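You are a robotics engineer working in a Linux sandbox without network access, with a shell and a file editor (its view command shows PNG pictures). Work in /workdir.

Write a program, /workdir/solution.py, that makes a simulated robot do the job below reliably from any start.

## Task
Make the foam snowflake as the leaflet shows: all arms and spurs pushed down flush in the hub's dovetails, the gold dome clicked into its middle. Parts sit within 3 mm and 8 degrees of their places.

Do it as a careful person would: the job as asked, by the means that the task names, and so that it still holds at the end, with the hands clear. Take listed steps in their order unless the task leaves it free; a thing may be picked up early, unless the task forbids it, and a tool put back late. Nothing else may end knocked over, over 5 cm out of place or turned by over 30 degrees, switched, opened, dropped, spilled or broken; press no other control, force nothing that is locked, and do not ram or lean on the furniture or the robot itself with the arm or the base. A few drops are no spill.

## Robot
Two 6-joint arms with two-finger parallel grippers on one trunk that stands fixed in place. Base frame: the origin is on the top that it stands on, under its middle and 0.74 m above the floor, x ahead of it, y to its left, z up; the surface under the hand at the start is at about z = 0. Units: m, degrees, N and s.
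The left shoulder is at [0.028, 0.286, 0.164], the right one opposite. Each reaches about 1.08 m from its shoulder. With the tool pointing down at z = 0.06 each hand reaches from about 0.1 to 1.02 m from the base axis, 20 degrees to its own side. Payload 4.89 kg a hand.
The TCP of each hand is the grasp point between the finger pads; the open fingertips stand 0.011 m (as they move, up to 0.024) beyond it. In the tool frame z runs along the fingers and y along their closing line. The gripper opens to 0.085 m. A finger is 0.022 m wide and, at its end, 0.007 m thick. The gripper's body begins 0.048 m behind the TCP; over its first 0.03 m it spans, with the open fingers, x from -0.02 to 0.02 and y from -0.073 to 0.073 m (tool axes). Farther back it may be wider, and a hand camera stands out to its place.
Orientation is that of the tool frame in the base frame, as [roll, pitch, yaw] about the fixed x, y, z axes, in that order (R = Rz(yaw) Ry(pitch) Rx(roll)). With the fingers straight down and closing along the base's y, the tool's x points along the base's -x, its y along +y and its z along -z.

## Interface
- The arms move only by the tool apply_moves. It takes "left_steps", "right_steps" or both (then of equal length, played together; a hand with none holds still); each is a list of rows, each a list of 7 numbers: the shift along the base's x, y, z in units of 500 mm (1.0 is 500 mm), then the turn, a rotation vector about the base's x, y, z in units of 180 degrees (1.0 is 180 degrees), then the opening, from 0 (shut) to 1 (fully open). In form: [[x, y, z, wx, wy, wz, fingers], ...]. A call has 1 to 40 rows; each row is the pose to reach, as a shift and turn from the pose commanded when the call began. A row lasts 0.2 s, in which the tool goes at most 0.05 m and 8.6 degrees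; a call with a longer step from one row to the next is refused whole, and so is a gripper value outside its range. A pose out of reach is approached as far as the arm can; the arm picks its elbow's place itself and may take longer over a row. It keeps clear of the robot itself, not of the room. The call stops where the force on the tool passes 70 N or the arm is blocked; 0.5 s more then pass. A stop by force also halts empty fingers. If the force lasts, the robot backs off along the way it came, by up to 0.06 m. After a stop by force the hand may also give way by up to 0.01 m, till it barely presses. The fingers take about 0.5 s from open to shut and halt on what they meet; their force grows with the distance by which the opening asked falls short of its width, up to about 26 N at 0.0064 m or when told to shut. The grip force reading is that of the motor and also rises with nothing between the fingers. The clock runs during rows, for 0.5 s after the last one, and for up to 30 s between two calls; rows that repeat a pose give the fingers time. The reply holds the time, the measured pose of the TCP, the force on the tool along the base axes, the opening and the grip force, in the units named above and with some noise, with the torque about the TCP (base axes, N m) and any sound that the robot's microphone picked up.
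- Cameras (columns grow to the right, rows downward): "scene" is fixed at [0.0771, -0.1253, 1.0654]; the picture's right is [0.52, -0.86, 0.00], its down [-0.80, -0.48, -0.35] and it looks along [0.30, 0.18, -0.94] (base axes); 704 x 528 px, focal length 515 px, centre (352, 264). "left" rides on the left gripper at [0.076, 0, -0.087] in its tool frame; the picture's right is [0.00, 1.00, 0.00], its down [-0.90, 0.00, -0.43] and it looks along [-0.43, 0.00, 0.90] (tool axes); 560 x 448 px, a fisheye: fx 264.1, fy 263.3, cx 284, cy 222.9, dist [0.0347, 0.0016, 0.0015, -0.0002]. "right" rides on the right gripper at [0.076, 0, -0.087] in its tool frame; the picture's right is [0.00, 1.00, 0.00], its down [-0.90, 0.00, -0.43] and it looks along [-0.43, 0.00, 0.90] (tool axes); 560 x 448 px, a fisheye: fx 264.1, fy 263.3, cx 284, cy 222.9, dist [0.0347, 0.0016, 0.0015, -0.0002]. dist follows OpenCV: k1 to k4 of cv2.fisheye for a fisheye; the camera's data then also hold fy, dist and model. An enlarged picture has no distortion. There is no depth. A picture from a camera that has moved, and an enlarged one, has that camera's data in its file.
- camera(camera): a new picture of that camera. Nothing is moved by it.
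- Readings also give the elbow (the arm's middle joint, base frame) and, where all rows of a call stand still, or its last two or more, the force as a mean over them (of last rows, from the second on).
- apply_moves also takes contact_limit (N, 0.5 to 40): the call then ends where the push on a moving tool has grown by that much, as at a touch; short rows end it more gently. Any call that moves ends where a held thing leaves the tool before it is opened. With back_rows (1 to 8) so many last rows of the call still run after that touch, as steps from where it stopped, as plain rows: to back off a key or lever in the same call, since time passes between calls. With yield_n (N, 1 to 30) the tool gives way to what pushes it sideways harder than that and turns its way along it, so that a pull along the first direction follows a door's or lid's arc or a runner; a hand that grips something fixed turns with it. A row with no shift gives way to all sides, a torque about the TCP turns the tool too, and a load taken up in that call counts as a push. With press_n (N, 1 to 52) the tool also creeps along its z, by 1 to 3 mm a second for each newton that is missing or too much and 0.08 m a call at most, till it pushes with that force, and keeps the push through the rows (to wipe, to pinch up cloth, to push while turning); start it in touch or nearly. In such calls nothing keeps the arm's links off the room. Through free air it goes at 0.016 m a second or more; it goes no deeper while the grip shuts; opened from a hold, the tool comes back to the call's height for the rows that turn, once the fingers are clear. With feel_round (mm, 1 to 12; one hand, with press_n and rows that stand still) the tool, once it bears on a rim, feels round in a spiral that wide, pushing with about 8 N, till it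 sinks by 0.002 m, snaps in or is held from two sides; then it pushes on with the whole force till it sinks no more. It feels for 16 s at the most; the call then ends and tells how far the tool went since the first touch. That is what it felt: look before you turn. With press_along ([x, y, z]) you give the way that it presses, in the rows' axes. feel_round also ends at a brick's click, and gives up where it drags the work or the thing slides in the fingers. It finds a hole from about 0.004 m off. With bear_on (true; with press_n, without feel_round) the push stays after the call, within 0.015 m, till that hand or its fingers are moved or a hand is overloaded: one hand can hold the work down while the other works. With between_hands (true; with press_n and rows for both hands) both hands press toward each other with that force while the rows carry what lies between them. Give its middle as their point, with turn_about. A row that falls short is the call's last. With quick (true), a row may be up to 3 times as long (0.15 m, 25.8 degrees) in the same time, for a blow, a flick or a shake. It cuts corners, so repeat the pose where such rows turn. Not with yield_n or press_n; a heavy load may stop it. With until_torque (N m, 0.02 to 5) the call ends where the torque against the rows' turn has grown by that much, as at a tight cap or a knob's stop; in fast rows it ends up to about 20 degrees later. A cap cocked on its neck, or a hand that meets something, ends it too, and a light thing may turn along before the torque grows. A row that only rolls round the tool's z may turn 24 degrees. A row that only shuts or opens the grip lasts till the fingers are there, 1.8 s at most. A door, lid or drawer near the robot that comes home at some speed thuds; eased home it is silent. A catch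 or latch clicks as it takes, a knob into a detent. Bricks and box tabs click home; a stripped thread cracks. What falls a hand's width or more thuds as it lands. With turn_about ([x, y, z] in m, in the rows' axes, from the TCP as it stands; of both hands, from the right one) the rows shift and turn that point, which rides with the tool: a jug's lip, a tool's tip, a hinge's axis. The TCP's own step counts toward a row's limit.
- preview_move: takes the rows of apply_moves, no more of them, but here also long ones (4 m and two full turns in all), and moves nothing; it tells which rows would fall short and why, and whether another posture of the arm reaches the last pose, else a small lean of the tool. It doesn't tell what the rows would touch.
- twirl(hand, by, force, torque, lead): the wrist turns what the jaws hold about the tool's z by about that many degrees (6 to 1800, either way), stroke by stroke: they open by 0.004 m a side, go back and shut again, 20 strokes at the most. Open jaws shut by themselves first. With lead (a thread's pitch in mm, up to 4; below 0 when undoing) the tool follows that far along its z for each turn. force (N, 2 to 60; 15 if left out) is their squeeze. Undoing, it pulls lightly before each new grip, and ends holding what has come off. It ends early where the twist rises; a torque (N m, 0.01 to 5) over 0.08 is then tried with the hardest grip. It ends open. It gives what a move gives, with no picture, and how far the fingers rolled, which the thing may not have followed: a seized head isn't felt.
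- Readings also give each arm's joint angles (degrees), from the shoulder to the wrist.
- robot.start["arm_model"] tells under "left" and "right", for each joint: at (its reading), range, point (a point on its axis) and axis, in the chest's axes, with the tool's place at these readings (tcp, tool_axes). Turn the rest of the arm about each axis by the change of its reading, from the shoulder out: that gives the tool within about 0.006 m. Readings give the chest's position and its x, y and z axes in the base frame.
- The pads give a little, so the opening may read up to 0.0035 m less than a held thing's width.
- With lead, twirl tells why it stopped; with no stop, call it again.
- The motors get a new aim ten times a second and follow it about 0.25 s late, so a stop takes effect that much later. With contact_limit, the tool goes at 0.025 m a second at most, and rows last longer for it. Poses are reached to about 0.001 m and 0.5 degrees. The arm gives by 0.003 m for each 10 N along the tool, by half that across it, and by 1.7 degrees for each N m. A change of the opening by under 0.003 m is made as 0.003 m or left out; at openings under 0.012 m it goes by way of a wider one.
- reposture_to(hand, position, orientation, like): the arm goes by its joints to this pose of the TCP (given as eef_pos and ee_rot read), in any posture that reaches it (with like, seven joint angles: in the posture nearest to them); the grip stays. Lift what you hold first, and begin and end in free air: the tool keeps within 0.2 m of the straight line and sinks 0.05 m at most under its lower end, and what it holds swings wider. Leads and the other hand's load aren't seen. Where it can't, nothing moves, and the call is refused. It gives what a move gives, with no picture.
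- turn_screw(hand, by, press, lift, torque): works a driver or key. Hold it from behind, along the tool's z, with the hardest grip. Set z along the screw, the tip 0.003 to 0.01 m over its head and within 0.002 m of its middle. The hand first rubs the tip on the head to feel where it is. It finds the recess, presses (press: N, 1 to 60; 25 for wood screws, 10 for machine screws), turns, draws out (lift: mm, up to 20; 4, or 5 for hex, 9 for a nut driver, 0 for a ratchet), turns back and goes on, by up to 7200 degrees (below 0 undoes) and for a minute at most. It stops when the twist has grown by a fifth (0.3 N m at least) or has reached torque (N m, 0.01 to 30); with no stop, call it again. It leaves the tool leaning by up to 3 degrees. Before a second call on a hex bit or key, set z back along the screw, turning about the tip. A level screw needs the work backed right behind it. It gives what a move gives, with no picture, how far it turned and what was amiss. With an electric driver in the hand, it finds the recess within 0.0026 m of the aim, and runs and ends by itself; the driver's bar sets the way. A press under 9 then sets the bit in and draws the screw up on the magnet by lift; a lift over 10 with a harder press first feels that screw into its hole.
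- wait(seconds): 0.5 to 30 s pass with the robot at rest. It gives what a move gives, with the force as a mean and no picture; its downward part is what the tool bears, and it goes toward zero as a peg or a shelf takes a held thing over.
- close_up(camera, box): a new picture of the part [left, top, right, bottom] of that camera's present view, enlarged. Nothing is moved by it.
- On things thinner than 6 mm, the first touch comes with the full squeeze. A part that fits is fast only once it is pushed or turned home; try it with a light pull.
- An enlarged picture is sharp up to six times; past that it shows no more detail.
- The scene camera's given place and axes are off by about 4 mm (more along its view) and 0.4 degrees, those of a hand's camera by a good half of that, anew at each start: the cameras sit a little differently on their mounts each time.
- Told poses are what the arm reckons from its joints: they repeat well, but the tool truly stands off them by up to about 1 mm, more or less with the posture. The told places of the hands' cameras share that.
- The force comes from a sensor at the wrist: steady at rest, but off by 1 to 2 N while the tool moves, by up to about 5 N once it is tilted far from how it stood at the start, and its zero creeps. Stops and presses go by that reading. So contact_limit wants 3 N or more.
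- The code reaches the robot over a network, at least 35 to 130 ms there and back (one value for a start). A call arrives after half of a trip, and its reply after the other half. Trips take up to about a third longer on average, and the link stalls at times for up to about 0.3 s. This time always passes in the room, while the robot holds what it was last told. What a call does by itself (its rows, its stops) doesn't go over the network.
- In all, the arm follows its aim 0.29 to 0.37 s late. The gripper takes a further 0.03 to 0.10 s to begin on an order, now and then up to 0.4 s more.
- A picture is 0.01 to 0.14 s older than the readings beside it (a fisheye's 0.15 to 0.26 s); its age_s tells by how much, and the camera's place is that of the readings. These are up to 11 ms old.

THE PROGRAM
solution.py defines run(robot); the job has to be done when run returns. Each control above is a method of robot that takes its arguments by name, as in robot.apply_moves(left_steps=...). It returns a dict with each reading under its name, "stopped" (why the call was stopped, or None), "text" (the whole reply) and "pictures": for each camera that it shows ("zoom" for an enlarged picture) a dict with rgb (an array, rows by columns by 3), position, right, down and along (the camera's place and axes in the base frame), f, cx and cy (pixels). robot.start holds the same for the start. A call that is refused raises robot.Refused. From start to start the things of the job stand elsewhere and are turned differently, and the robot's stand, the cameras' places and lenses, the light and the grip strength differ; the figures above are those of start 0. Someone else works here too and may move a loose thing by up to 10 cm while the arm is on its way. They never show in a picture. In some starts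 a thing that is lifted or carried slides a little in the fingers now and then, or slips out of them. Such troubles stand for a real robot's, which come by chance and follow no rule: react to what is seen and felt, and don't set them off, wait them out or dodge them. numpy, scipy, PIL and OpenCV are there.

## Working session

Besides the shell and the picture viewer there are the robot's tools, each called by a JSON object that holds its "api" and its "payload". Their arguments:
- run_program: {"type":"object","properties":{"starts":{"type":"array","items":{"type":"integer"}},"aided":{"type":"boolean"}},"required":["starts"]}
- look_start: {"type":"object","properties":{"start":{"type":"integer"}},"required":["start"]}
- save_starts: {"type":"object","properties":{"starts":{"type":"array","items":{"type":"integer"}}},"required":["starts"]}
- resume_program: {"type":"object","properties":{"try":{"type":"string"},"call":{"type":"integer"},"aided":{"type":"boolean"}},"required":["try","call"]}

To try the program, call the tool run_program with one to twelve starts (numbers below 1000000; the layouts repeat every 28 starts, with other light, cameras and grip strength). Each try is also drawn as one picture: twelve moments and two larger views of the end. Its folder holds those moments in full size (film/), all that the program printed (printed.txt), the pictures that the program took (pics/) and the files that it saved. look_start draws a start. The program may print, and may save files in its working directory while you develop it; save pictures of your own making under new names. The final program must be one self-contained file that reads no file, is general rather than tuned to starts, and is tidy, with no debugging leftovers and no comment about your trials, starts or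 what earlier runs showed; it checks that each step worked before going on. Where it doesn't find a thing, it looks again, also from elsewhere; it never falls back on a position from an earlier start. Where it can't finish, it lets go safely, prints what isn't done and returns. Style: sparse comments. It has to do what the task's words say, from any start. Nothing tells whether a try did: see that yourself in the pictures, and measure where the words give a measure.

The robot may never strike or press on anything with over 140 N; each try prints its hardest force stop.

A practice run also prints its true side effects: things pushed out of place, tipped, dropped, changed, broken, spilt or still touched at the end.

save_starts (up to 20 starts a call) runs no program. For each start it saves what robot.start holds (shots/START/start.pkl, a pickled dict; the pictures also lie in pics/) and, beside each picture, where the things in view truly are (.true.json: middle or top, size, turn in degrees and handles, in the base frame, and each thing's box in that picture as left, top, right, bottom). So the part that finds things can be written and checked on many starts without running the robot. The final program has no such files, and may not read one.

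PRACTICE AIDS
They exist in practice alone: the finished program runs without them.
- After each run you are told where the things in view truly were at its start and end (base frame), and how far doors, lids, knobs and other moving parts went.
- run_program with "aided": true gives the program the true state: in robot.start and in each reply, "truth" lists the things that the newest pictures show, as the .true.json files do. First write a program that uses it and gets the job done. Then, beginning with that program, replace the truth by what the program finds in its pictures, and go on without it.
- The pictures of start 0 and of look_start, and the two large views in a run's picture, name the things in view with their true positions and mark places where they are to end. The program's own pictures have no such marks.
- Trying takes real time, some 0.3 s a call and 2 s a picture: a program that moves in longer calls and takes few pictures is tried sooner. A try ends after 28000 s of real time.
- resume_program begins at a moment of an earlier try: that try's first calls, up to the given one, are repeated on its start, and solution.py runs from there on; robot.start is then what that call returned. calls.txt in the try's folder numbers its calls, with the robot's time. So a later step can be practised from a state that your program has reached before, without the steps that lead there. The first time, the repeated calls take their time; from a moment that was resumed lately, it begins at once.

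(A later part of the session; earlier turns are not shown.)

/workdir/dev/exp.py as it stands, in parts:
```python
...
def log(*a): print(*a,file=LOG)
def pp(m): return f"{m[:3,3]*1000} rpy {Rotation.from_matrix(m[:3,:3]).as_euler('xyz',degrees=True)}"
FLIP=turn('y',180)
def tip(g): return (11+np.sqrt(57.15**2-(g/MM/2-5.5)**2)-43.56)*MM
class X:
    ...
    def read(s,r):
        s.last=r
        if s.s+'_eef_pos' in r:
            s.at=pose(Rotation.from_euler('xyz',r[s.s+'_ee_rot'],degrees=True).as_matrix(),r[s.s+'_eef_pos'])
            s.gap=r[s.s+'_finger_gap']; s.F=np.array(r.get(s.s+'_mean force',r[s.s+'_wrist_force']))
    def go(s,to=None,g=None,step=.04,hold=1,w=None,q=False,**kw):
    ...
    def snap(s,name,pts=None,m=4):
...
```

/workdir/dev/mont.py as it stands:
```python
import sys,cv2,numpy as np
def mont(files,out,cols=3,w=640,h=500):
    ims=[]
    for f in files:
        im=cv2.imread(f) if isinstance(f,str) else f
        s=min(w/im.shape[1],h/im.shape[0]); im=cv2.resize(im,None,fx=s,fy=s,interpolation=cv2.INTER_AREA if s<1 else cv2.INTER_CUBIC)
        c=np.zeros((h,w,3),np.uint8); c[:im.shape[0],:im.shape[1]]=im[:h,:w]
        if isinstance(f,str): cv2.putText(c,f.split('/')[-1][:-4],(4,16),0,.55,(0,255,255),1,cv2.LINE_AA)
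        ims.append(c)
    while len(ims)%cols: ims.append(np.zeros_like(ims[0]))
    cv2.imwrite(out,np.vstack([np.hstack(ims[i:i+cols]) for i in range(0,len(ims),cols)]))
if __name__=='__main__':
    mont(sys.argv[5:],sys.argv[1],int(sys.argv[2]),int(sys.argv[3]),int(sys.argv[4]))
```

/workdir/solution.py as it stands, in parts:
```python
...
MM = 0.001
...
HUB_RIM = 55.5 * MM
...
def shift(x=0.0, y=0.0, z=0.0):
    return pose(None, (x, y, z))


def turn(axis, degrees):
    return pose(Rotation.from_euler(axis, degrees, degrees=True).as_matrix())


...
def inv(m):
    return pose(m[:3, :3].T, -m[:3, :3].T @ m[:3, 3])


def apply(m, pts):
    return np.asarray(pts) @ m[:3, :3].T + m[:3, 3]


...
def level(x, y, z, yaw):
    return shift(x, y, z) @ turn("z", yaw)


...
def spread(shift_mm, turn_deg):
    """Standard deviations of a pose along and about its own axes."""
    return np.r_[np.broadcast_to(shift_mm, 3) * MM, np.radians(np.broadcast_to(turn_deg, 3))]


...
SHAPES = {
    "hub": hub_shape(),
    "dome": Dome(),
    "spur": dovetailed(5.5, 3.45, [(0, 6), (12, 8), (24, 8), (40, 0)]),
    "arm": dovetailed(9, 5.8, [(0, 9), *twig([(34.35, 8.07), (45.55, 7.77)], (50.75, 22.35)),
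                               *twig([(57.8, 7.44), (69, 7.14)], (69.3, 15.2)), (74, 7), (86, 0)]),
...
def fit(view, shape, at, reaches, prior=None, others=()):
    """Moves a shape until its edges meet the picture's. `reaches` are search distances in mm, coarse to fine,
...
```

View /tmp/a.png

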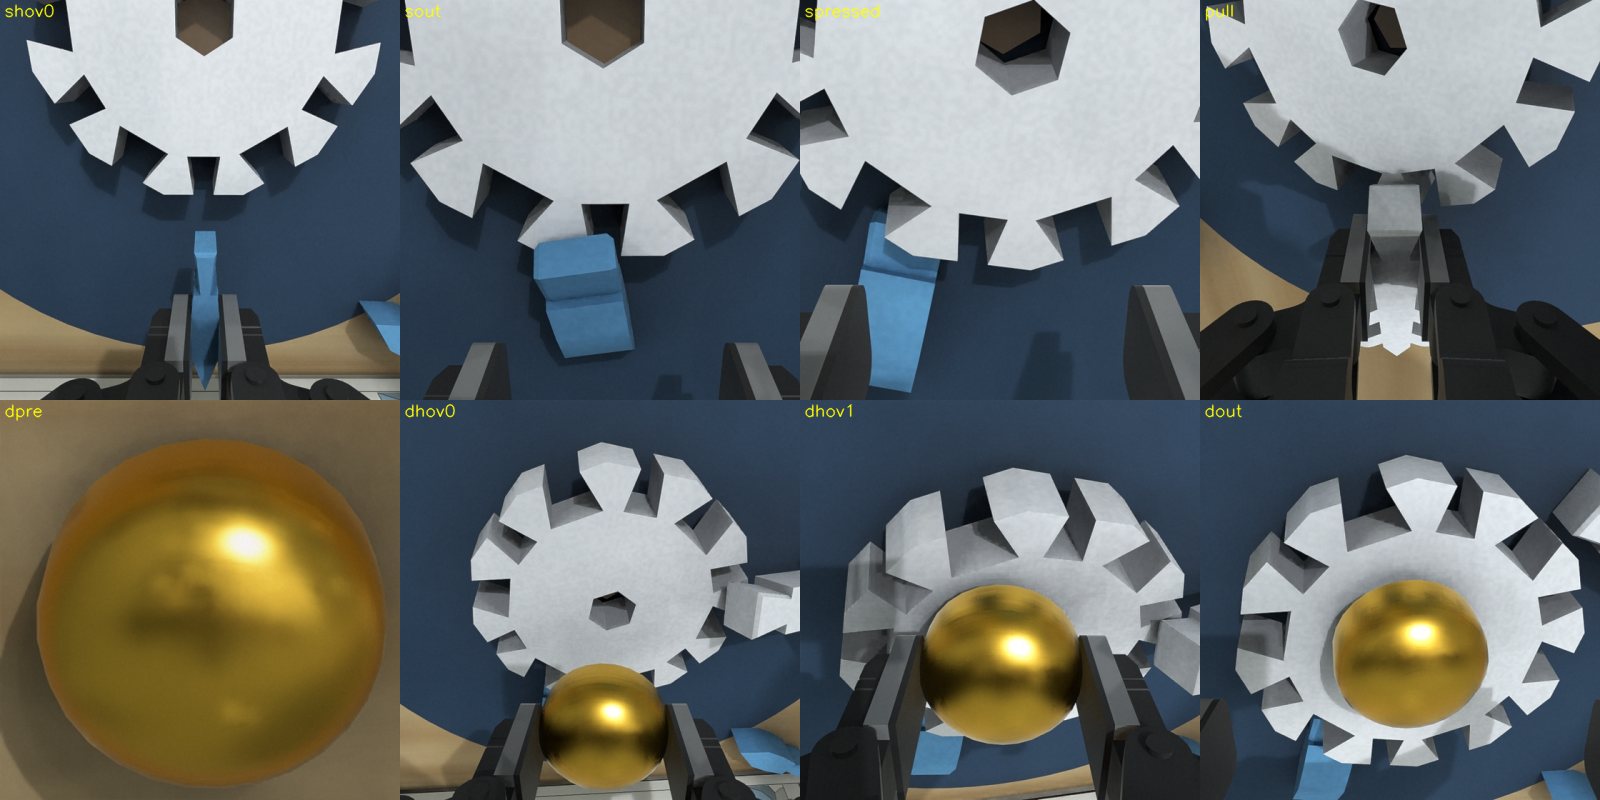

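```bash
cd /workdir; ls; ls runs; wc -l src/*.py dev/*.py; cat src/a_geom.py
```

```text
dev
pics
runs
shots
solution.py
src
start0
003_start9
004_start9
005_start1
006_start1
007_start9
008_start9
009_start9
  245 src/a_geom.py
  118 src/b_view.py
   47 dev/base.py
   42 dev/exp.py
   18 dev/lib.py
   13 dev/mont.py
   22 dev/rect.py
    9 dev/t1.py
   25 dev/t2.py
   66 dev/t3.py
  605 total
"""Assembles the foam snowflake: spurs, then arms, then the dome, guided by the hand cameras."""
import copy

import cv2
import numpy as np
from scipy import ndimage
from scipy.spatial.transform import Rotation

MM = 0.001
THICK = 20 * MM
BOARD = 12 * MM
HUB_RIM = 55.5 * MM
HANDS = ("left", "right")


# ---------------------------------------------------------------- poses (4x4 matrices)

def pose(rot=None, pos=(0, 0, 0)):
    m = np.eye(4)
    if rot is not None:
        m[:3, :3] = rot
    m[:3, 3] = pos
    return m


def shift(x=0.0, y=0.0, z=0.0):
    return pose(None, (x, y, z))


def turn(axis, degrees):
    return pose(Rotation.from_euler(axis, degrees, degrees=True).as_matrix())


def twist(v):
    return pose(Rotation.from_rotvec(v[3:]).as_matrix(), v[:3])


def untwist(m):
    return np.r_[m[:3, 3], Rotation.from_matrix(m[:3, :3]).as_rotvec()]


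def inv(m):
    return pose(m[:3, :3].T, -m[:3, :3].T @ m[:3, 3])


def apply(m, pts):
    return np.asarray(pts) @ m[:3, :3].T + m[:3, 3]


def unit(v):
    return v / (np.linalg.norm(v, axis=-1, keepdims=True) + 1e-12)


def heading(m):
    return np.degrees(np.arctan2(m[1, 0], m[0, 0]))


def tilt(m):
    return np.degrees(np.arccos(np.clip(m[2, 2], -1, 1)))


def level(x, y, z, yaw):
    return shift(x, y, z) @ turn("z", yaw)


def gap_between(a, b):
    """Distance (m) and angle (degrees) between two poses."""
    d = untwist(inv(a) @ b)
    return np.linalg.norm(d[:3]), np.degrees(np.linalg.norm(d[3:]))


def spread(shift_mm, turn_deg):
    """Standard deviations of a pose along and about its own axes."""
    return np.r_[np.broadcast_to(shift_mm, 3) * MM, np.radians(np.broadcast_to(turn_deg, 3))]


# ---------------------------------------------------------------- shapes

class Prism:
    """A flat part: an outline (mm) extruded about z = 0. `cap` is the outline of its faces where bevelled."""
    CELL = 0.2 * MM
    BEVEL = 1.5 * MM

    def __init__(self, outline, cap=None, hole=None, half=THICK / 2):
        self.half = half
        self.scale = np.ones(3)
        self.slope = 0.0 if cap is None else MM / self.BEVEL
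        self.outline = np.array(outline, float) * MM
        rings = [(self.outline, self.outline if cap is None else np.array(cap, float) * MM)]
        if hole is not None:
            rings.append((np.array(hole, float)[::-1] * MM,) * 2)
        self.lo = np.r_[self.outline.min(0), -half]
        self.hi = np.r_[self.outline.max(0), half]
        self.middle = (self.lo + self.hi) / 2
        self.hull = np.array([[*p, z] for p in self.outline for z in (-half, half)])
        self._make_field([ring for ring, _ in rings])
        self._make_edges(rings)

    def _make_field(self, rings):
        self.origin = self.lo[:2] - 30 * MM
        size = np.ceil((self.hi[:2] + 30 * MM - self.origin) / self.CELL).astype(int)
        mask = np.zeros(size[::-1], np.uint8)
        cv2.fillPoly(mask, [np.round((r - self.origin) / self.CELL * 16).astype(np.int32) for r in rings], 1, shift=4)
        inner = cv2.distanceTransform(mask, cv2.DIST_L2, 5)
        self.field = (cv2.distanceTransform(1 - mask, cv2.DIST_L2, 5) - np.maximum(inner - 1, 0)) * self.CELL

    def _make_edges(self, rings):
        rows = []

        def add(a, b, face1, face2):
            length = np.linalg.norm(b - a)
            if length > 1.5 * MM:
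                count = max(1, int((length - MM) / (1.3 * MM)))
                for s in 0.5 * MM + (np.arange(count) + 0.5) / count * (length - MM):
                    rows.append([a + (b - a) * s / length, (b - a) / length, face1, face2])

        for ring, cap in rings:
            along = unit(np.roll(ring, -1, 0) - ring)
            side = np.c_[along[:, 1], -along[:, 0], np.zeros(len(ring))]
            inset = np.linalg.norm(cap - ring, axis=1) > 0
            for i in range(len(ring)):
                j = (i + 1) % len(ring)
                for up in (-1, 1):
                    top, face = np.array([0, 0, up]), side[i]
                    if inset[i] and inset[j]:
                        face = unit(side[i] * self.BEVEL + top * (side[i, :2] @ (ring[i] - cap[i])))
                        z = up * (self.half - self.BEVEL)
                        add(np.r_[ring[i], z], np.r_[ring[j], z], face, side[i])
                    add(np.r_[cap[i], up * self.half], np.r_[cap[j], up * self.half], top, face)
                z = self.half - self.BEVEL * inset[i]
                add(np.r_[ring[i], -z], np.r_[ring[i], z], side[i], side[i - 1])
        self.points, self.tangents, self.face1, self.face2 = np.array(rows, float).transpose(1, 0, 2)

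    def distance(self, pts):
        """Signed distance from the surface, valid up to 30 mm."""
        pts = pts / self.scale
        cell = np.rint((pts[..., :2] - self.origin) / self.CELL).astype(int)
        flat = self.field[np.clip(cell[..., 1], 0, self.field.shape[0] - 1),
                          np.clip(cell[..., 0], 0, self.field.shape[1] - 1)]
        over = np.abs(pts[..., 2]) - self.half
        return np.maximum(flat + self.slope * (pts[..., 0] < 0) * np.clip(over + self.BEVEL, 0, self.BEVEL), over)

    def edges(self, eye):
        """Edge points and tangents that face a camera at `eye`."""
        sight = unit(eye - self.points)
        one, two = (sight * self.face1).sum(1), (sight * self.face2).sum(1)
        low, sharp = np.minimum(one, two), (self.face1 * self.face2).sum(1) < 0.6
        keep = (np.maximum(one, two) > 0.03) & ((low < 0) | (sharp & (low > 0.03)))
        return self.points[keep], self.tangents[keep]

    def squashed(self, ratio):
        """The same part, narrowed by a grip."""
        other = copy.copy(self)
        other.scale = np.array([1, ratio, 1])
        other.points, other.tangents = self.points * other.scale, unit(self.tangents * other.scale)
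        other.face1, other.face2 = unit(self.face1 / other.scale), unit(self.face2 / other.scale)
        return other


class Dome:
    """The centre dome, with its origin where the peg meets the body."""
    RADIUS, SKIRT, CAP, PEG_RADIUS, PEG = np.array([22, 10, 12, 8.5, 10]) * MM

    def __init__(self):
        rise = np.radians(np.linspace(0, 88, 30))
        body = [(self.RADIUS, 0), *zip(self.RADIUS * np.cos(rise), self.SKIRT + self.CAP * np.sin(rise))]
        peg = [(self.PEG_RADIUS, 0), (self.PEG_RADIUS, MM - self.PEG), (self.PEG_RADIUS - MM, -self.PEG)]
        around = np.radians(np.arange(0, 360, 3))
        self.clouds = [np.array([[r * np.cos(a), r * np.sin(a), z] for r, z in profile for a in around])
                       for profile in (body, peg)]
        self.hull = np.concatenate(self.clouds)[::7]
        self.lo, self.hi = self.hull.min(0), self.hull.max(0)
        self.middle = np.array([0, 0, 8 * MM])

    def distance(self, pts):
        r, z = np.linalg.norm(pts[..., :2], axis=-1), pts[..., 2]
        body = np.maximum(np.hypot(r, np.maximum(z - self.SKIRT, 0) * self.RADIUS / self.CAP) - self.RADIUS, -z)
        return np.minimum(body, np.maximum(r - self.PEG_RADIUS, np.abs(z) - self.PEG))

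    def edges(self, eye):
        """Points and tangents of the outline seen from `eye`."""
        sight = unit(self.middle - eye)
        across = np.linalg.svd(sight[None])[2][1:]
        points, tangents = [], []
        for cloud in self.clouds:
            flat = (cloud - eye) @ across.T / ((cloud - eye) @ sight)[:, None]
            ring = cloud[cv2.convexHull(np.float32(flat * 1000), returnPoints=False)[:, 0]]
            for a, b in zip(ring, np.roll(ring, -1, 0)):
                count = max(1, int(np.linalg.norm(np.cross(b - a, sight)) / MM))
                points += [a + (b - a) * (i + 0.5) / count for i in range(count)]
                tangents += [unit(b - a)] * count
        return np.array(points), np.array(tangents)


def hides(shape, at, pts, eye):
    """Which of the points does the shape, at pose `at`, hide from the eye?"""
    back = inv(at)
    start = apply(back, pts)
    ray = unit(apply(back, eye) - start) + 1e-9
    a, b = (shape.lo - start) / ray, (shape.hi - start) / ray
    near, far = np.maximum(np.minimum(a, b).max(1), 0.5 * MM), np.maximum(a, b).min(1)
    hit = far > near
    steps = near[hit, None] + (far - near)[hit, None] * np.linspace(0.02, 0.98, 20)
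    hit[hit] = (shape.distance(start[hit, None] + ray[hit, None] * steps[..., None]) < -0.1 * MM).any(1)
    return hit


def mirrored(half):
    """A counter-clockwise outline from its upper half, given from tail to tip."""
    return [(x, -y) for x, y in half] + list(half[-2::-1])


def dovetailed(end, neck, body):
    """A part whose bevelled tail has these half widths at its end and its neck."""
    return Prism(mirrored([(-14, end), (0, neck)] + body),
                 mirrored([(-13, end - 1.03 - (end - neck) / 14), (0, neck - 1.03)] + body))


def twig(root, centre):
    """A round-ended branch of an arm's outline."""
    arc = np.radians(52 + np.linspace(90, -90, 7))
    return [root[0], *(centre + 4.5 * np.c_[np.cos(arc), np.sin(arc)]).tolist(), root[1]]


def hub_shape():
    outline = []
    for k in range(12):
        floor, mouth = (9.39, 6.2) if k % 2 else (5.86, 3.85)
        tooth = [(55.5, -mouth), (41.55, -floor), (41.55, floor), (55.5, mouth), (55.5, 55.5 * np.tan(np.pi / 12))]
        outline += list(np.array(tooth) @ turn("z", 30 * k)[:2, :2].T)
    return Prism(outline, hole=[10.29 * turn("z", 60 * k)[:2, 0] for k in range(6)])


def box_shape(x, y, z):
    return Prism([(-x, -y), (x, -y), (x, y), (-x, y)], half=z * MM)


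# Arms and spurs have their origin between the shoulders and x towards the tip.
SHAPES = {
    "hub": hub_shape(),
    "dome": Dome(),
    "spur": dovetailed(5.5, 3.45, [(0, 6), (12, 8), (24, 8), (40, 0)]),
    "arm": dovetailed(9, 5.8, [(0, 9), *twig([(34.35, 8.07), (45.55, 7.77)], (50.75, 22.35)),
                               *twig([(57.8, 7.44), (69, 7.14)], (69.3, 15.2)), (74, 7), (86, 0)]),
}
```

```bash
cd /workdir; cat src/b_view.py; cat dev/lib.py; cat dev/exp.py
```

```text
# ---------------------------------------------------------------- pictures and model fitting

class View:
    """A picture with its camera; `mount` corrects the camera's told pose."""

    def __init__(self, pic, mount=None, blockers=()):
        self.pic = pic
        self.rgb = np.ascontiguousarray(pic["rgb"][..., :3])
        self.size = np.array(self.rgb.shape[1::-1])
        axes = Rotation.from_matrix(np.column_stack([pic["right"], pic["down"], pic["along"]])).as_matrix()
        self.told = pose(axes, pic["position"])
        self.place(np.eye(4) if mount is None else mount)
        self.focal = np.array([pic["f"], pic.get("fy", pic["f"])])
        self.centre = np.array([pic["cx"], pic["cy"]]) - 0.5
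        self.fisheye = pic.get("model") == "fisheye"
        self.blockers = list(blockers)
        self._smooth = {}

    def place(self, mount):
        self.at = self.told @ mount
        self.eye = self.at[:3, 3]

    def project(self, pts):
        p = (np.asarray(pts) - self.eye) @ self.at[:3, :3]
        if not self.fisheye:
            return p[..., :2] / np.maximum(p[..., 2:], 1e-3) * self.focal + self.centre
        r = np.linalg.norm(p[..., :2], axis=-1, keepdims=True) + 1e-12
        angle = np.arctan2(r, p[..., 2:])
        bent = angle * np.polyval([*self.pic["dist"][::-1], 1], angle ** 2)
        return p[..., :2] / r * bent * self.focal + self.centre

    def inside(self, uv, margin=3):
        return ((uv >= margin) & (uv <= self.size - 1 - margin)).all(-1)

    def pixels_per_m(self, point):
        return self.focal[0] / np.linalg.norm(point - self.eye)

    def smooth(self, sigma):
        if sigma not in self._smooth:
            self._smooth[sigma] = cv2.GaussianBlur(self.rgb.astype(np.float32), (0, 0), sigma)
        return self._smooth[sigma]

    def sample(self, uv, sigma=0.8):
        uv = np.asarray(uv, np.float32)
        return cv2.remap(self.smooth(sigma), uv[..., 0], uv[..., 1], cv2.INTER_LINEAR, borderMode=cv2.BORDER_REPLICATE)

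    def visible_edges(self, shape, at, others=()):
        pts, tangents = shape.edges(apply(inv(at), self.eye))
        world = apply(at, pts)
        keep = self.inside(self.project(world))
        for other in [(shape, at), *others, *self.blockers]:
            keep[keep] = ~hides(*other, world[keep], self.eye)
        return pts[keep], tangents[keep]

    def find_edges(self, at, pts, tangents, reach):
        """Looks across each model edge for colour steps: pixels, normals, and each step's offset and strength."""
        uv = self.project(apply(at, pts))
        along = unit(self.project(apply(at, pts + tangents * 0.2 * MM)) - uv)
        normal = np.c_[-along[:, 1], along[:, 0]]
        step = max(1.0, reach / 12)
        offsets = np.arange(-np.ceil(reach / step) - 2, np.ceil(reach / step) + 3) * step
        line = uv[:, None] + normal[:, None] * offsets[:, None]
        sigma = 0.8 if step < 1.5 else 1.6
        rails = [self.sample(line + along[:, None] * side * 2 * step, sigma) for side in (-1, 0, 1)]
        profile = sum(rails) / 3
        slope = np.linalg.norm(profile[:, 2:] - profile[:, :-2], axis=2)
        across = np.linalg.norm(rails[2] - rails[0], axis=2)[:, 2:-2] / 2
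        before, peak, after = slope[:, :-2], slope[:, 1:-1], slope[:, 2:]
        strength = np.where((peak > before) & (peak >= after) & (across < 0.6 * peak), peak, 0)
        fine = 0.5 * (after - before) / np.maximum(2 * peak - before - after, 1e-6)
        return uv, normal, offsets[2:-2] + np.clip(fine, -0.5, 0.5) * step, np.clip((strength - 4) / 26, 0, 1)


def match_edges(offset, weight, expected, width):
    """For each edge point the best colour step near its expected offset, with a robust weight."""
    merit = weight / (1 + ((offset - expected[:, None]) / width) ** 2) ** 2
    best = merit.argmax(1)
    rows = np.arange(len(best))
    return offset[rows, best], merit[rows, best]


def fit(view, shape, at, reaches, prior=None, others=()):
    """Moves a shape until its edges meet the picture's. `reaches` are search distances in mm, coarse to fine,
    `prior` is a pose with its spread. Returns the pose and the share of its edges that were found."""
    anchor, sigma = prior or (at, spread(30, 40))
    scale = view.pixels_per_m(apply(at, shape.middle))
    for reach in reaches:
        pts, tangents = view.visible_edges(shape, at, others)
        if len(pts) < 20:
            return at, 0.0
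        if reach > 1:
            pts, tangents = pts[::2], tangents[::2]
        reach = max(reach * MM * scale, 2.5)
        uv, normal, offset, weight = view.find_edges(at, pts, tangents, reach)

        def moved(m):
            return ((view.project(apply(m, pts)) - uv) * normal).sum(1)

        jac = np.column_stack([moved(at @ twist(d)) for d in np.eye(6) * 1e-5]) / 1e-5
        for width in reach * np.array([1, 0.7, 0.5, 0.35, 0.35]):
            now = moved(at)
            found, merit = match_edges(offset, weight, now, width)
            w = merit / (0.5 * width + 1) ** 2
            lhs = jac.T @ (jac * w[:, None]) + np.diag(sigma ** -2.0)
            rhs = jac.T @ (w * (found - now)) - untwist(inv(anchor) @ at) / sigma ** 2
            at = at @ twist(np.linalg.solve(lhs, rhs))
    return at, support(view, shape, at, others)


def support(view, shape, at, others=()):
    """The share of a shape's visible edges that the picture shows."""
    pts, tangents = view.visible_edges(shape, at, others)
    if len(pts) < 20:
        return 0.0
    _, _, offset, weight = view.find_edges(at, pts, tangents, 3)
    return float((np.minimum(weight * 4, 1) * (np.abs(offset) < 1.3)).max(1).mean())
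import sys,glob,pickle,time,json
sys.path.insert(0,'/workdir/dev')
for _f in sorted(glob.glob('/workdir/src/*.py')): exec(compile(open(_f).read(),_f,'exec'))
from mont import mont
np.set_printoptions(precision=2,suppress=True,linewidth=160)
def L(f): return pickle.load(open(f,'rb'))
def draw(view,items,s=1,others=()):
    im=cv2.resize(view.rgb[:,:,::-1],None,fx=s,fy=s,interpolation=cv2.INTER_CUBIC)
    for k,(shape,at) in enumerate(items):
        o=[x for j,x in enumerate(items) if j!=k]+list(others)
        pts,t=view.visible_edges(shape,at,o)
        if len(pts)==0: continue
        uv,n,off,w=view.find_edges(at,pts,t,3)
        ok=((w>.1)&(abs(off)<1.3)).any(1)
        for p,g in zip(uv,ok): cv2.circle(im,tuple(np.round(((p+.5)*s-.5)*16).astype(int).tolist()),20,(0,200,0) if g else (0,0,255),-1,cv2.LINE_AA,4)
    return im
def pp(m): 
    return f"{m[:3,3]*1000} rpy {Rotation.from_matrix(m[:3,:3]).as_euler('xyz',degrees=True)}"

import pickle,time
np.set_printoptions(precision=2,suppress=True,linewidth=160)
LOG=open('log.txt','w',buffering=1)
def log(*a): print(*a,file=LOG)
def pp(m): return f"{m[:3,3]*1000} rpy {Rotation.from_matrix(m[:3,:3]).as_euler('xyz',degrees=True)}"
FLIP=turn('y',180)
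def tip(g): return (11+np.sqrt(57.15**2-(g/MM/2-5.5)**2)-43.56)*MM
class X:
    def __init__(s,robot,side):
        s.r,s.s=robot,side; s.g=.085; s.read(robot.start); s.n=0
    def read(s,r):
        s.last=r
        if s.s+'_eef_pos' in r:
            s.at=pose(Rotation.from_euler('xyz',r[s.s+'_ee_rot'],degrees=True).as_matrix(),r[s.s+'_eef_pos'])
            s.gap=r[s.s+'_finger_gap']; s.F=np.array(r.get(s.s+'_mean force',r[s.s+'_wrist_force']))
    def go(s,to=None,g=None,step=.04,hold=1,w=None,q=False,**kw):
        if to is None: to=s.at
        if g is not None: s.g=g
        d=to[:3,3]-s.at[:3,3]
        if w is None: w=Rotation.from_matrix(to[:3,:3]@s.at[:3,:3].T).as_rotvec(degrees=True)
        n=int(max(1,np.ceil(np.linalg.norm(d)/step),np.ceil(np.linalg.norm(w)/8)))
        rows=[[*(d*(i+1)/n/.5),*(np.array(w)*(i+1)/n/180),s.g/.085] for i in range(n)]
        rows+=[rows[-1]]*hold
        r=s.r.apply_moves(**{s.s+'_steps':[[float(v) for v in r] for r in rows]},**kw); s.read(r)
        extra=[l for l in r['text'].split('\n') if not l.startswith(('t:','left','right','chest'))]
        if not q: log('go',s.at[:3,3]*1000,'err',untwist(inv(to)@s.at)*[1e3,1e3,1e3,57.3,57.3,57.3],'F',s.F,'T',r[s.s+'_torque'],'gap',s.gap,r[s.s+'_grasp_force'],r['stopped'] or '',*extra)
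    def snap(s,name,pts=None,m=4):
        p=s.r.camera(camera=s.s)['pictures'][s.s] if pts is None or not hasattr(s,'fish') else None
        if p is not None: s.fish=dict(p); s.c=inv(s.at)@View(p).told
        if pts is not None:
            v=View(s.fish); v.told=s.at@s.c; v.place(np.eye(4)); u=v.project(pts)
            box=[*np.maximum(u.min(0)-m,0),*np.minimum(u.max(0)+m,[560,448])]
            p=s.r.close_up(camera=s.s,box=[int(b) for b in box])['pictures']['zoom']
        p=dict(p); p['tool']=s.at; p['gap']=s.gap
        pickle.dump(p,open(name+'.pkl','wb')); cv2.imwrite(name+'.png',p['rgb'][:,:,::-1])
        fing=[(box_shape(11,3.6,19),s.at@shift(0,k*(s.gap/2+3.5*MM),tip(s.gap)-19*MM)) for k in(-1,1)]+[(box_shape(14,14,15),s.at@shift(0,k*(s.gap/2+14*MM),tip(s.gap)-50*MM)) for k in(-1,1)]
        return View(p,None,fing)
import copy
def scaled(S,s):
    T=copy.copy(S); s=np.array(s); c=S.middle; T.points=(S.points-c)*s+c; T.tangents=unit(S.tangents*s); T.face1=unit(S.face1/s); T.face2=unit(S.face2/s)
    T.distance=lambda p:S.distance((p-c)/s+c); T.lo=(S.lo-c)*s+c; T.hi=(S.hi-c)*s+c; return T
```

```bash
cd /workdir; cat solution.py | tail -90; ls runs/008_start9; tail -30 runs/008_start9/calls.txt; ls start0/pics shots/0 shots/0/pics
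```

```text
    def read(s,r):
        s.last=r
        if s.s+'_eef_pos' in r:
            s.at=pose(Rotation.from_euler('xyz',r[s.s+'_ee_rot'],degrees=True).as_matrix(),r[s.s+'_eef_pos'])
            s.gap=r[s.s+'_finger_gap']; s.F=np.array(r.get(s.s+'_mean force',r[s.s+'_wrist_force']))
    def go(s,to=None,g=None,step=.04,hold=1,w=None,q=False,**kw):
        if to is None: to=s.at
        if g is not None: s.g=g
        d=to[:3,3]-s.at[:3,3]
        if w is None: w=Rotation.from_matrix(to[:3,:3]@s.at[:3,:3].T).as_rotvec(degrees=True)
        n=int(max(1,np.ceil(np.linalg.norm(d)/step),np.ceil(np.linalg.norm(w)/8)))
        rows=[[*(d*(i+1)/n/.5),*(np.array(w)*(i+1)/n/180),s.g/.085] for i in range(n)]
        rows+=[rows[-1]]*hold
        r=s.r.apply_moves(**{s.s+'_steps':[[float(v) for v in r] for r in rows]},**kw); s.read(r)
        extra=[l for l in r['text'].split('\n') if not l.startswith(('t:','left','right','chest'))]
        if not q: log('go',s.at[:3,3]*1000,'err',untwist(inv(to)@s.at)*[1e3,1e3,1e3,57.3,57.3,57.3],'F',s.F,'T',r[s.s+'_torque'],'gap',s.gap,r[s.s+'_grasp_force'],r['stopped'] or '',*extra)
    def snap(s,name,pts=None,m=4):
        p=s.r.camera(camera=s.s)['pictures'][s.s] if pts is None or not hasattr(s,'fish') else None
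        if p is not None: s.fish=dict(p); s.c=inv(s.at)@View(p).told
        if pts is not None:
            v=View(s.fish); v.told=s.at@s.c; v.place(np.eye(4)); u=v.project(pts)
            box=[*np.maximum(u.min(0)-m,0),*np.minimum(u.max(0)+m,[560,448])]
            p=s.r.close_up(camera=s.s,box=[int(b) for b in box])['pictures']['zoom']
        p=dict(p); p['tool']=s.at; p['gap']=s.gap
        pickle.dump(p,open(name+'.pkl','wb')); cv2.imwrite(name+'.png',p['rgb'][:,:,::-1])
        fing=[(box_shape(11,3.6,19),s.at@shift(0,k*(s.gap/2+3.5*MM),tip(s.gap)-19*MM)) for k in(-1,1)]+[(box_shape(14,14,15),s.at@shift(0,k*(s.gap/2+14*MM),tip(s.gap)-50*MM)) for k in(-1,1)]
        return View(p,None,fing)
import copy
def scaled(S,s):
    T=copy.copy(S); s=np.array(s); c=S.middle; T.points=(S.points-c)*s+c; T.tangents=unit(S.tangents*s); T.face1=unit(S.face1/s); T.face2=unit(S.face2/s)
    T.distance=lambda p:S.distance((p-c)/s+c); T.lo=(S.lo-c)*s+c; T.hi=(S.hi-c)*s+c; return T
def said(h): return [l for l in h.last['text'].split('\n') if not l.startswith(('t:','left','right','chest'))]
def run(robot):
    l,h=X(robot,'left'),X(robot,'right')
    l.go(shift(.45,.42,.33)@FLIP,q=1); h.go(shift(.35,-.28,.2)@FLIP,q=1)
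    hub=level(.377,-.02,.022,0); placed=[]
    for nm,k,at,ang,w,grip,off in [('s','spur',level(.317,-.282,.022,-80)@shift(-.013),0,16,0,2),('a','arm',level(.358,-.142,.022,154)@shift(-.036),90,17.5,11.5,0)]:
        S=SHAPES[k]
        G=shift(.018,0,-.007+tip(w*MM))@FLIP
        if nm=='a': h.go(shift(.35,-.2,.12)@turn('z',60)@FLIP,q=1)
        h.go(shift(z=.06)@at@G,g=.04,hold=3,q=1)
        v=h.snap(nm+'pre',apply(at,S.hull)); at,sc=fit(v,S,at,[5,3,1.5,.7,.3]); log('pre',pp(at),sc)
        h.go(level(*at[:2,3],.022,heading(at))@G,g=.03,step=.015,q=1)
        h.go(g=grip*MM,hold=4)
        inh=inv(h.at)@at; S=S.squashed(h.gap/(w*MM))
        h.go(shift(z=.07)@h.at,q=1)
        slot=hub@turn('z',ang)@shift(HUB_RIM+.4*MM)
        h.go(shift(z=.07)@slot@inv(inh),q=1); inh0=inh
        for i,(out,up) in enumerate([(.022,.036),(0,.023)]):
            h.go(hub@turn('z',ang)@shift(HUB_RIM+.6*MM+out,0,up)@inv(inh),hold=3,q=1)
            v=h.snap(f'{nm}hov{i}',np.r_[apply(h.at@inh,S.hull[S.hull[:,0]<.045]),apply(hub@turn('z',ang),[[0,-.04,.01],[0,.04,.01]])])
            m,sc=fit(v,S,h.at@inh,[2,1,.5,.3],prior=(h.at@inh,spread([2,2,2],[.3,.3,.5]))); hub,s2=fit(v,SHAPES['hub'],hub,[4,2,1,.5,.3],others=[(S,m)]+placed)
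            inh=inv(h.at)@m
            log('inh',pp(inv(inh0)@inh),'%.2f'%sc,'%.2f'%s2); log('  rel',pp(inv(hub@turn('z',ang)@shift(HUB_RIM))@m))
        to=hub@turn('z',ang)@shift(HUB_RIM+.6*MM,off*MM,.0215)@inv(inh)
        h.go(to,hold=3,q=1)
        for i in range(12):
            h.go(shift(z=-.002)@h.at,hold=2,q=1)
            log('  d',(inv(hub@turn('z',ang)@shift(HUB_RIM))@h.at@inh)[:3,3]*1000,h.F,*said(h))
            if h.F[2]>15: break
        h.go(g=.026,hold=3); h.go(shift(z=.04)@h.at,hold=3,g=.05,q=1)
        at=hub@turn('z',ang)@shift(HUB_RIM); S=SHAPES[k]
        def look(n):
            v=h.snap(nm+n,np.r_[apply(at,S.hull),apply(hub@turn('z',ang),[[0,-.04,.01],[0,.04,.01]])])
            m,sc=fit(v,S,at,[2,1,.5,.3],others=[(SHAPES['hub'],hub)]); hb,s2=fit(v,SHAPES['hub'],hub,[2,1,.5,.3],others=[(S,m)]+placed)
            log(' ',n,pp(inv(hb@turn('z',ang)@shift(HUB_RIM))@m),'%.2f %.2f'%(sc,s2),'hubz',hb[2,3])
        look('out'); placed.append((S,at))
        P=at@shift(-.004,0,.01+.0243)@FLIP
        h.go(shift(z=.01)@P,g=0,hold=4,q=1); h.go(shift(z=-.012)@P,step=.004,contact_limit=25); h.go(hold=2); h.go(shift(z=.04)@P,g=.05,hold=2,q=1); look('pressed')
    h.go(shift(z=.03)@at@G,g=.028,q=1); h.go(at@G,q=1,step=.01); h.go(g=.0135,hold=4)
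    for i in range(3): h.go(shift(z=.002)@h.at,hold=2)
    v=h.snap('pull',np.r_[apply(at,S.hull),apply(hub@turn('z',ang),[[0,-.04,.01],[0,.04,.01]])])
    h.go(at@G,q=1); h.go(g=.028,hold=3,q=1); h.go(shift(z=.07)@h.at,q=1)
    S=SHAPES['dome']; at=shift(.539,-.331,.022)
    h.go(shift(.4,-.2,.15)@turn('z',0)@FLIP,g=.085,q=1); h.go(shift(.539,-.331,.1)@FLIP,q=1,hold=3)
    v=h.snap('dpre',apply(at,S.hull)); m,sc=fit(v,S,at,[5,3,1.5,.7,.3]); log('dome',pp(m),sc)
    h.go(shift(*m[:2,3],.024+tip(.044))@FLIP,step=.015,g=.06,q=1); h.go(g=0,hold=4); inh=inv(h.at)@m
    h.go(shift(z=.07)@h.at,q=1); h.go(shift(z=.07)@hub@inv(inh),q=1)
    for i,(out,up) in enumerate([(.04,.04),(0,.023)]):
        h.go(hub@shift(out,0,up)@inv(inh),hold=3,q=1)
        v=h.snap(f'dhov{i}',np.r_[apply(h.at@inh,S.hull),apply(hub,SHAPES['hub'].hull)])
        m,sc=fit(v,S,h.at@inh,[2,1,.5,.3],prior=(h.at@inh,spread(2,.3))); hub,s2=fit(v,SHAPES['hub'],hub,[4,2,1,.5,.3],others=[(S,m)]+placed)
        inh=inv(h.at)@m; log('inh',pp(inh),'%.2f'%sc,'%.2f'%s2); log('  rel',pp(inv(hub)@m))
    h.go(hub@shift(0,0,.021)@inv(inh),hold=3,q=1)
    for i in range(20):
        h.go(shift(z=-.0015)@h.at,hold=2,q=1)
        log('  d',(inv(hub)@h.at@inh)[:3,3]*1000,h.F,*said(h))
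        if h.F[2]>35: break
    h.go(g=.06,hold=3); h.go(shift(z=.05)@h.at,hold=3,g=.085,q=1)
    v=h.snap('dout',apply(hub,SHAPES['hub'].hull)); m,sc=fit(v,S,hub@shift(z=.01),[3,1.5,.7,.3]); hub,s2=fit(v,SHAPES['hub'],hub,[2,1,.5,.3],others=[(S,m)]+placed); log('dome',pp(inv(hub)@m),sc)
ahov0.pkl
ahov0.png
ahov1.pkl
ahov1.png
ain.pkl
ain.png
aout.pkl
aout.png
apre.pkl
apre.png
asq0.pkl
asq0.png
asq1.pkl
asq1.png
asq10.pkl
asq10.png
asq2.pkl
asq2.png
asq4.pkl
asq4.png
asq6.pkl
asq6.png
asq8.pkl
asq8.png
calls.txt
film
film.png
log.txt
pics
printed.txt
shov0.pkl
shov0.png
shov1.pkl
shov1.png
sin.pkl
sin.png
solution.py
sout.pkl
sout.png
spre.pkl
spre.png
ssq0.pkl
ssq0.png
ssq1.pkl
ssq1.png
ssq10.pkl
ssq10.png
ssq2.pkl
ssq2.png
ssq4.pkl
ssq4.png
ssq6.pkl
ssq6.png
ssq8.pkl
ssq8.png
73 99.6 s apply_moves
74 99.7 s close_up
75 101.1 s apply_moves
76 103.8 s apply_moves
77 105.5 s apply_moves
78 105.6 s close_up
79 107.3 s apply_moves
80 107.3 s close_up
81 109.0 s apply_moves
82 110.5 s apply_moves
83 111.9 s apply_moves
84 113.2 s apply_moves
85 114.6 s apply_moves
86 115.9 s apply_moves
87 117.2 s apply_moves
88 118.6 s apply_moves
89 119.9 s apply_moves
90 121.3 s apply_moves
91 122.6 s apply_moves
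92 124.0 s apply_moves
93 125.3 s apply_moves
94 126.3 s apply_moves
95 127.7 s apply_moves
96 129.0 s apply_moves
97 130.3 s apply_moves
98 131.7 s apply_moves
99 131.8 s close_up
100 134.0 s apply_moves
101 135.7 s apply_moves
102 135.8 s close_up
shots/0:
pics
start.pkl

shots/0/pics:
000_left.json
000_left.png
000_left.true.json
000_right.json
000_right.png
000_right.true.json
000_scene.json
000_scene.png
000_scene.true.json

start0/pics:
000_left.json
000_left.png
000_right.json
000_right.png
000_scene.json
000_scene.png
```

View /workdir/start0/pics/000_scene.png

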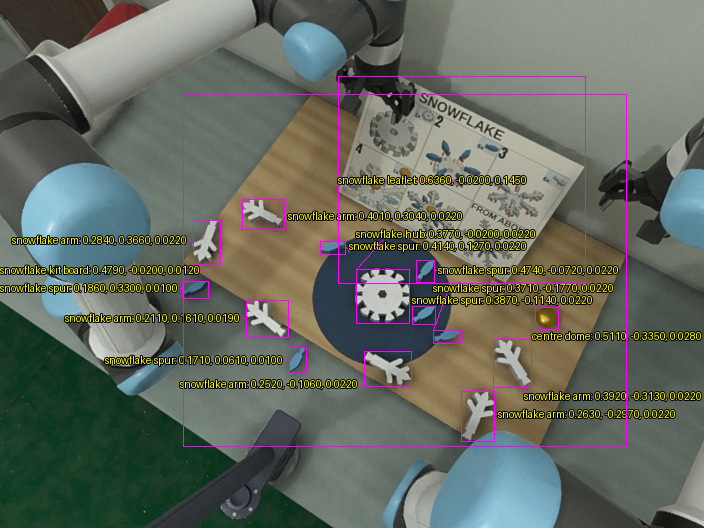

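```bash
cd /workdir; cat > dev/e10.py <<'EOF'
def said(h): return [l for l in h.last['text'].split('\n') if not l.startswith(('t:','left','right','chest'))]
def run(robot):
    h=X(robot,'right')
    r=robot.wait(seconds=.5); h.read(r); h.g=.05
    log(r['text']); log(list(r.keys()))
    hub=level(.377,-.02,.022,0); S=SHAPES['arm']; ang=90; w=17.5; nm='a'
    placed=[(SHAPES['spur'],hub@shift(HUB_RIM))]
    G=shift(.018,0,-.007+tip(w*MM))@FLIP
    at=hub@turn('z',ang)@shift(HUB_RIM)
    def look(n):
        v=h.snap(nm+n,np.r_[apply(at,S.hull),apply(hub@turn('z',ang),[[0,-.04,.01],[0,.04,.01]])])
        m,sc=fit(v,S,at,[4,2,1,.5,.3],others=[(SHAPES['hub'],hub)]); hb,s2=fit(v,SHAPES['hub'],hub,[4,2,1,.5,.3],others=[(S,m)]+placed)
        log(' ',n,pp(inv(hb@turn('z',ang)@shift(HUB_RIM))@m),'%.2f %.2f'%(sc,s2),'hubz',hb[2,3])
    look('out')
    # pull test before press
    h.go(shift(z=.03)@at@G,g=.028,q=1); h.go(at@G,q=1,step=.01); h.go(g=.0115,hold=4)
    for i in range(2): h.go(shift(z=.002)@h.at,hold=2)
    look('pull0')
    h.go(at@G,q=1); h.go(g=.028,hold=3,q=1); h.go(shift(z=.04)@h.at,q=1)
    P=at@shift(-.004,0,.01+.0243)@FLIP
    h.go(shift(z=.01)@P,g=0,hold=4,q=1); h.go(shift(z=-.012)@P,step=.004,contact_limit=25); log(h.last['text']); h.go(hold=2); h.go(shift(z=.04)@P,g=.05,hold=2,q=1); look('pressed')
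    h.go(shift(z=.03)@at@G,g=.028,q=1); h.go(at@G,q=1,step=.01); h.go(g=.0115,hold=4)
    for i in range(2): h.go(shift(z=.002)@h.at,hold=2)
    look('pull1')
    h.go(at@G,q=1); h.go(g=.028,hold=3,q=1); h.go(shift(z=.07)@h.at,q=1)
    placed.append((S,at))
    S=SHAPES['dome']; at=shift(.539,-.331,.022)
    h.go(shift(.4,-.2,.15)@turn('z',0)@FLIP,g=.085,q=1); h.go(shift(.539,-.331,.1)@FLIP,q=1,hold=3)
    v=h.snap('dpre',apply(at,S.hull)); m,sc=fit(v,S,at,[5,3,1.5,.7,.3]); log('dome',pp(m),sc)
    h.go(shift(*m[:2,3],.024+tip(.044))@FLIP,step=.015,g=.06,q=1); h.go(g=0,hold=4); inh=inv(h.at)@shift(*m[:3,3])
    h.go(shift(z=.07)@h.at,q=1); h.go(shift(z=.07)@hub@inv(inh),q=1)
    for i,(out,up) in enumerate([(.04,.04),(0,.023)]):
        h.go(hub@shift(out,0,up)@inv(inh),hold=3,q=1)
        v=h.snap(f'dhov{i}',np.r_[apply(h.at@inh,S.hull),apply(hub,SHAPES['hub'].hull)])
        m,sc=fit(v,S,h.at@inh,[2,1,.5,.3],prior=(h.at@inh,spread(2,.3))); hub,s2=fit(v,SHAPES['hub'],hub,[4,2,1,.5,.3],others=[(S,m)]+placed)
        inh=inv(h.at)@m; log('inh',pp(inh),'%.2f'%sc,'%.2f'%s2); log('  rel',pp(inv(hub)@m))
    h.go(hub@shift(0,0,.021)@inv(inh),hold=3,q=1)
    for i in range(12):
        h.go(shift(z=-.001)@h.at,hold=2,q=1)
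        log('  d',(inv(hub)@h.at@inh)[:3,3]*1000,h.F,*said(h))
        if h.F[2]>8: break
    h.go(g=.06,hold=3); h.go(shift(z=.05)@h.at,hold=3,g=.085,q=1)
    def dl(n):
        v=h.snap(n,apply(hub,SHAPES['hub'].hull)); m,sc=fit(v,S,hub@shift(z=.011),[3,1.5,.7,.3],prior=(hub@shift(z=.011),spread(3,.5))); hb,s2=fit(v,SHAPES['hub'],hub,[2,1,.5,.3],others=[(S,m)]+placed); log('dome',pp(inv(hb)@m),sc,s2)
    dl('dout')
    P=shift(*h.at[:2,3],.054+.0243)@FLIP
    h.go(shift(z=.008)@P,g=0,hold=4,q=1)
    for i in range(20):
        h.go(shift(z=-.0012)@h.at,hold=2,q=1)
        log('  p',h.at[:3,3]*1000,h.F,*said(h))
        if h.F[2]>35: break
    h.go(shift(z=.04)@P,g=.085,hold=3); dl('dpressed')
EOF
cat src/*.py dev/exp.py dev/e10.py > solution.py
```

```text
(no output)
```

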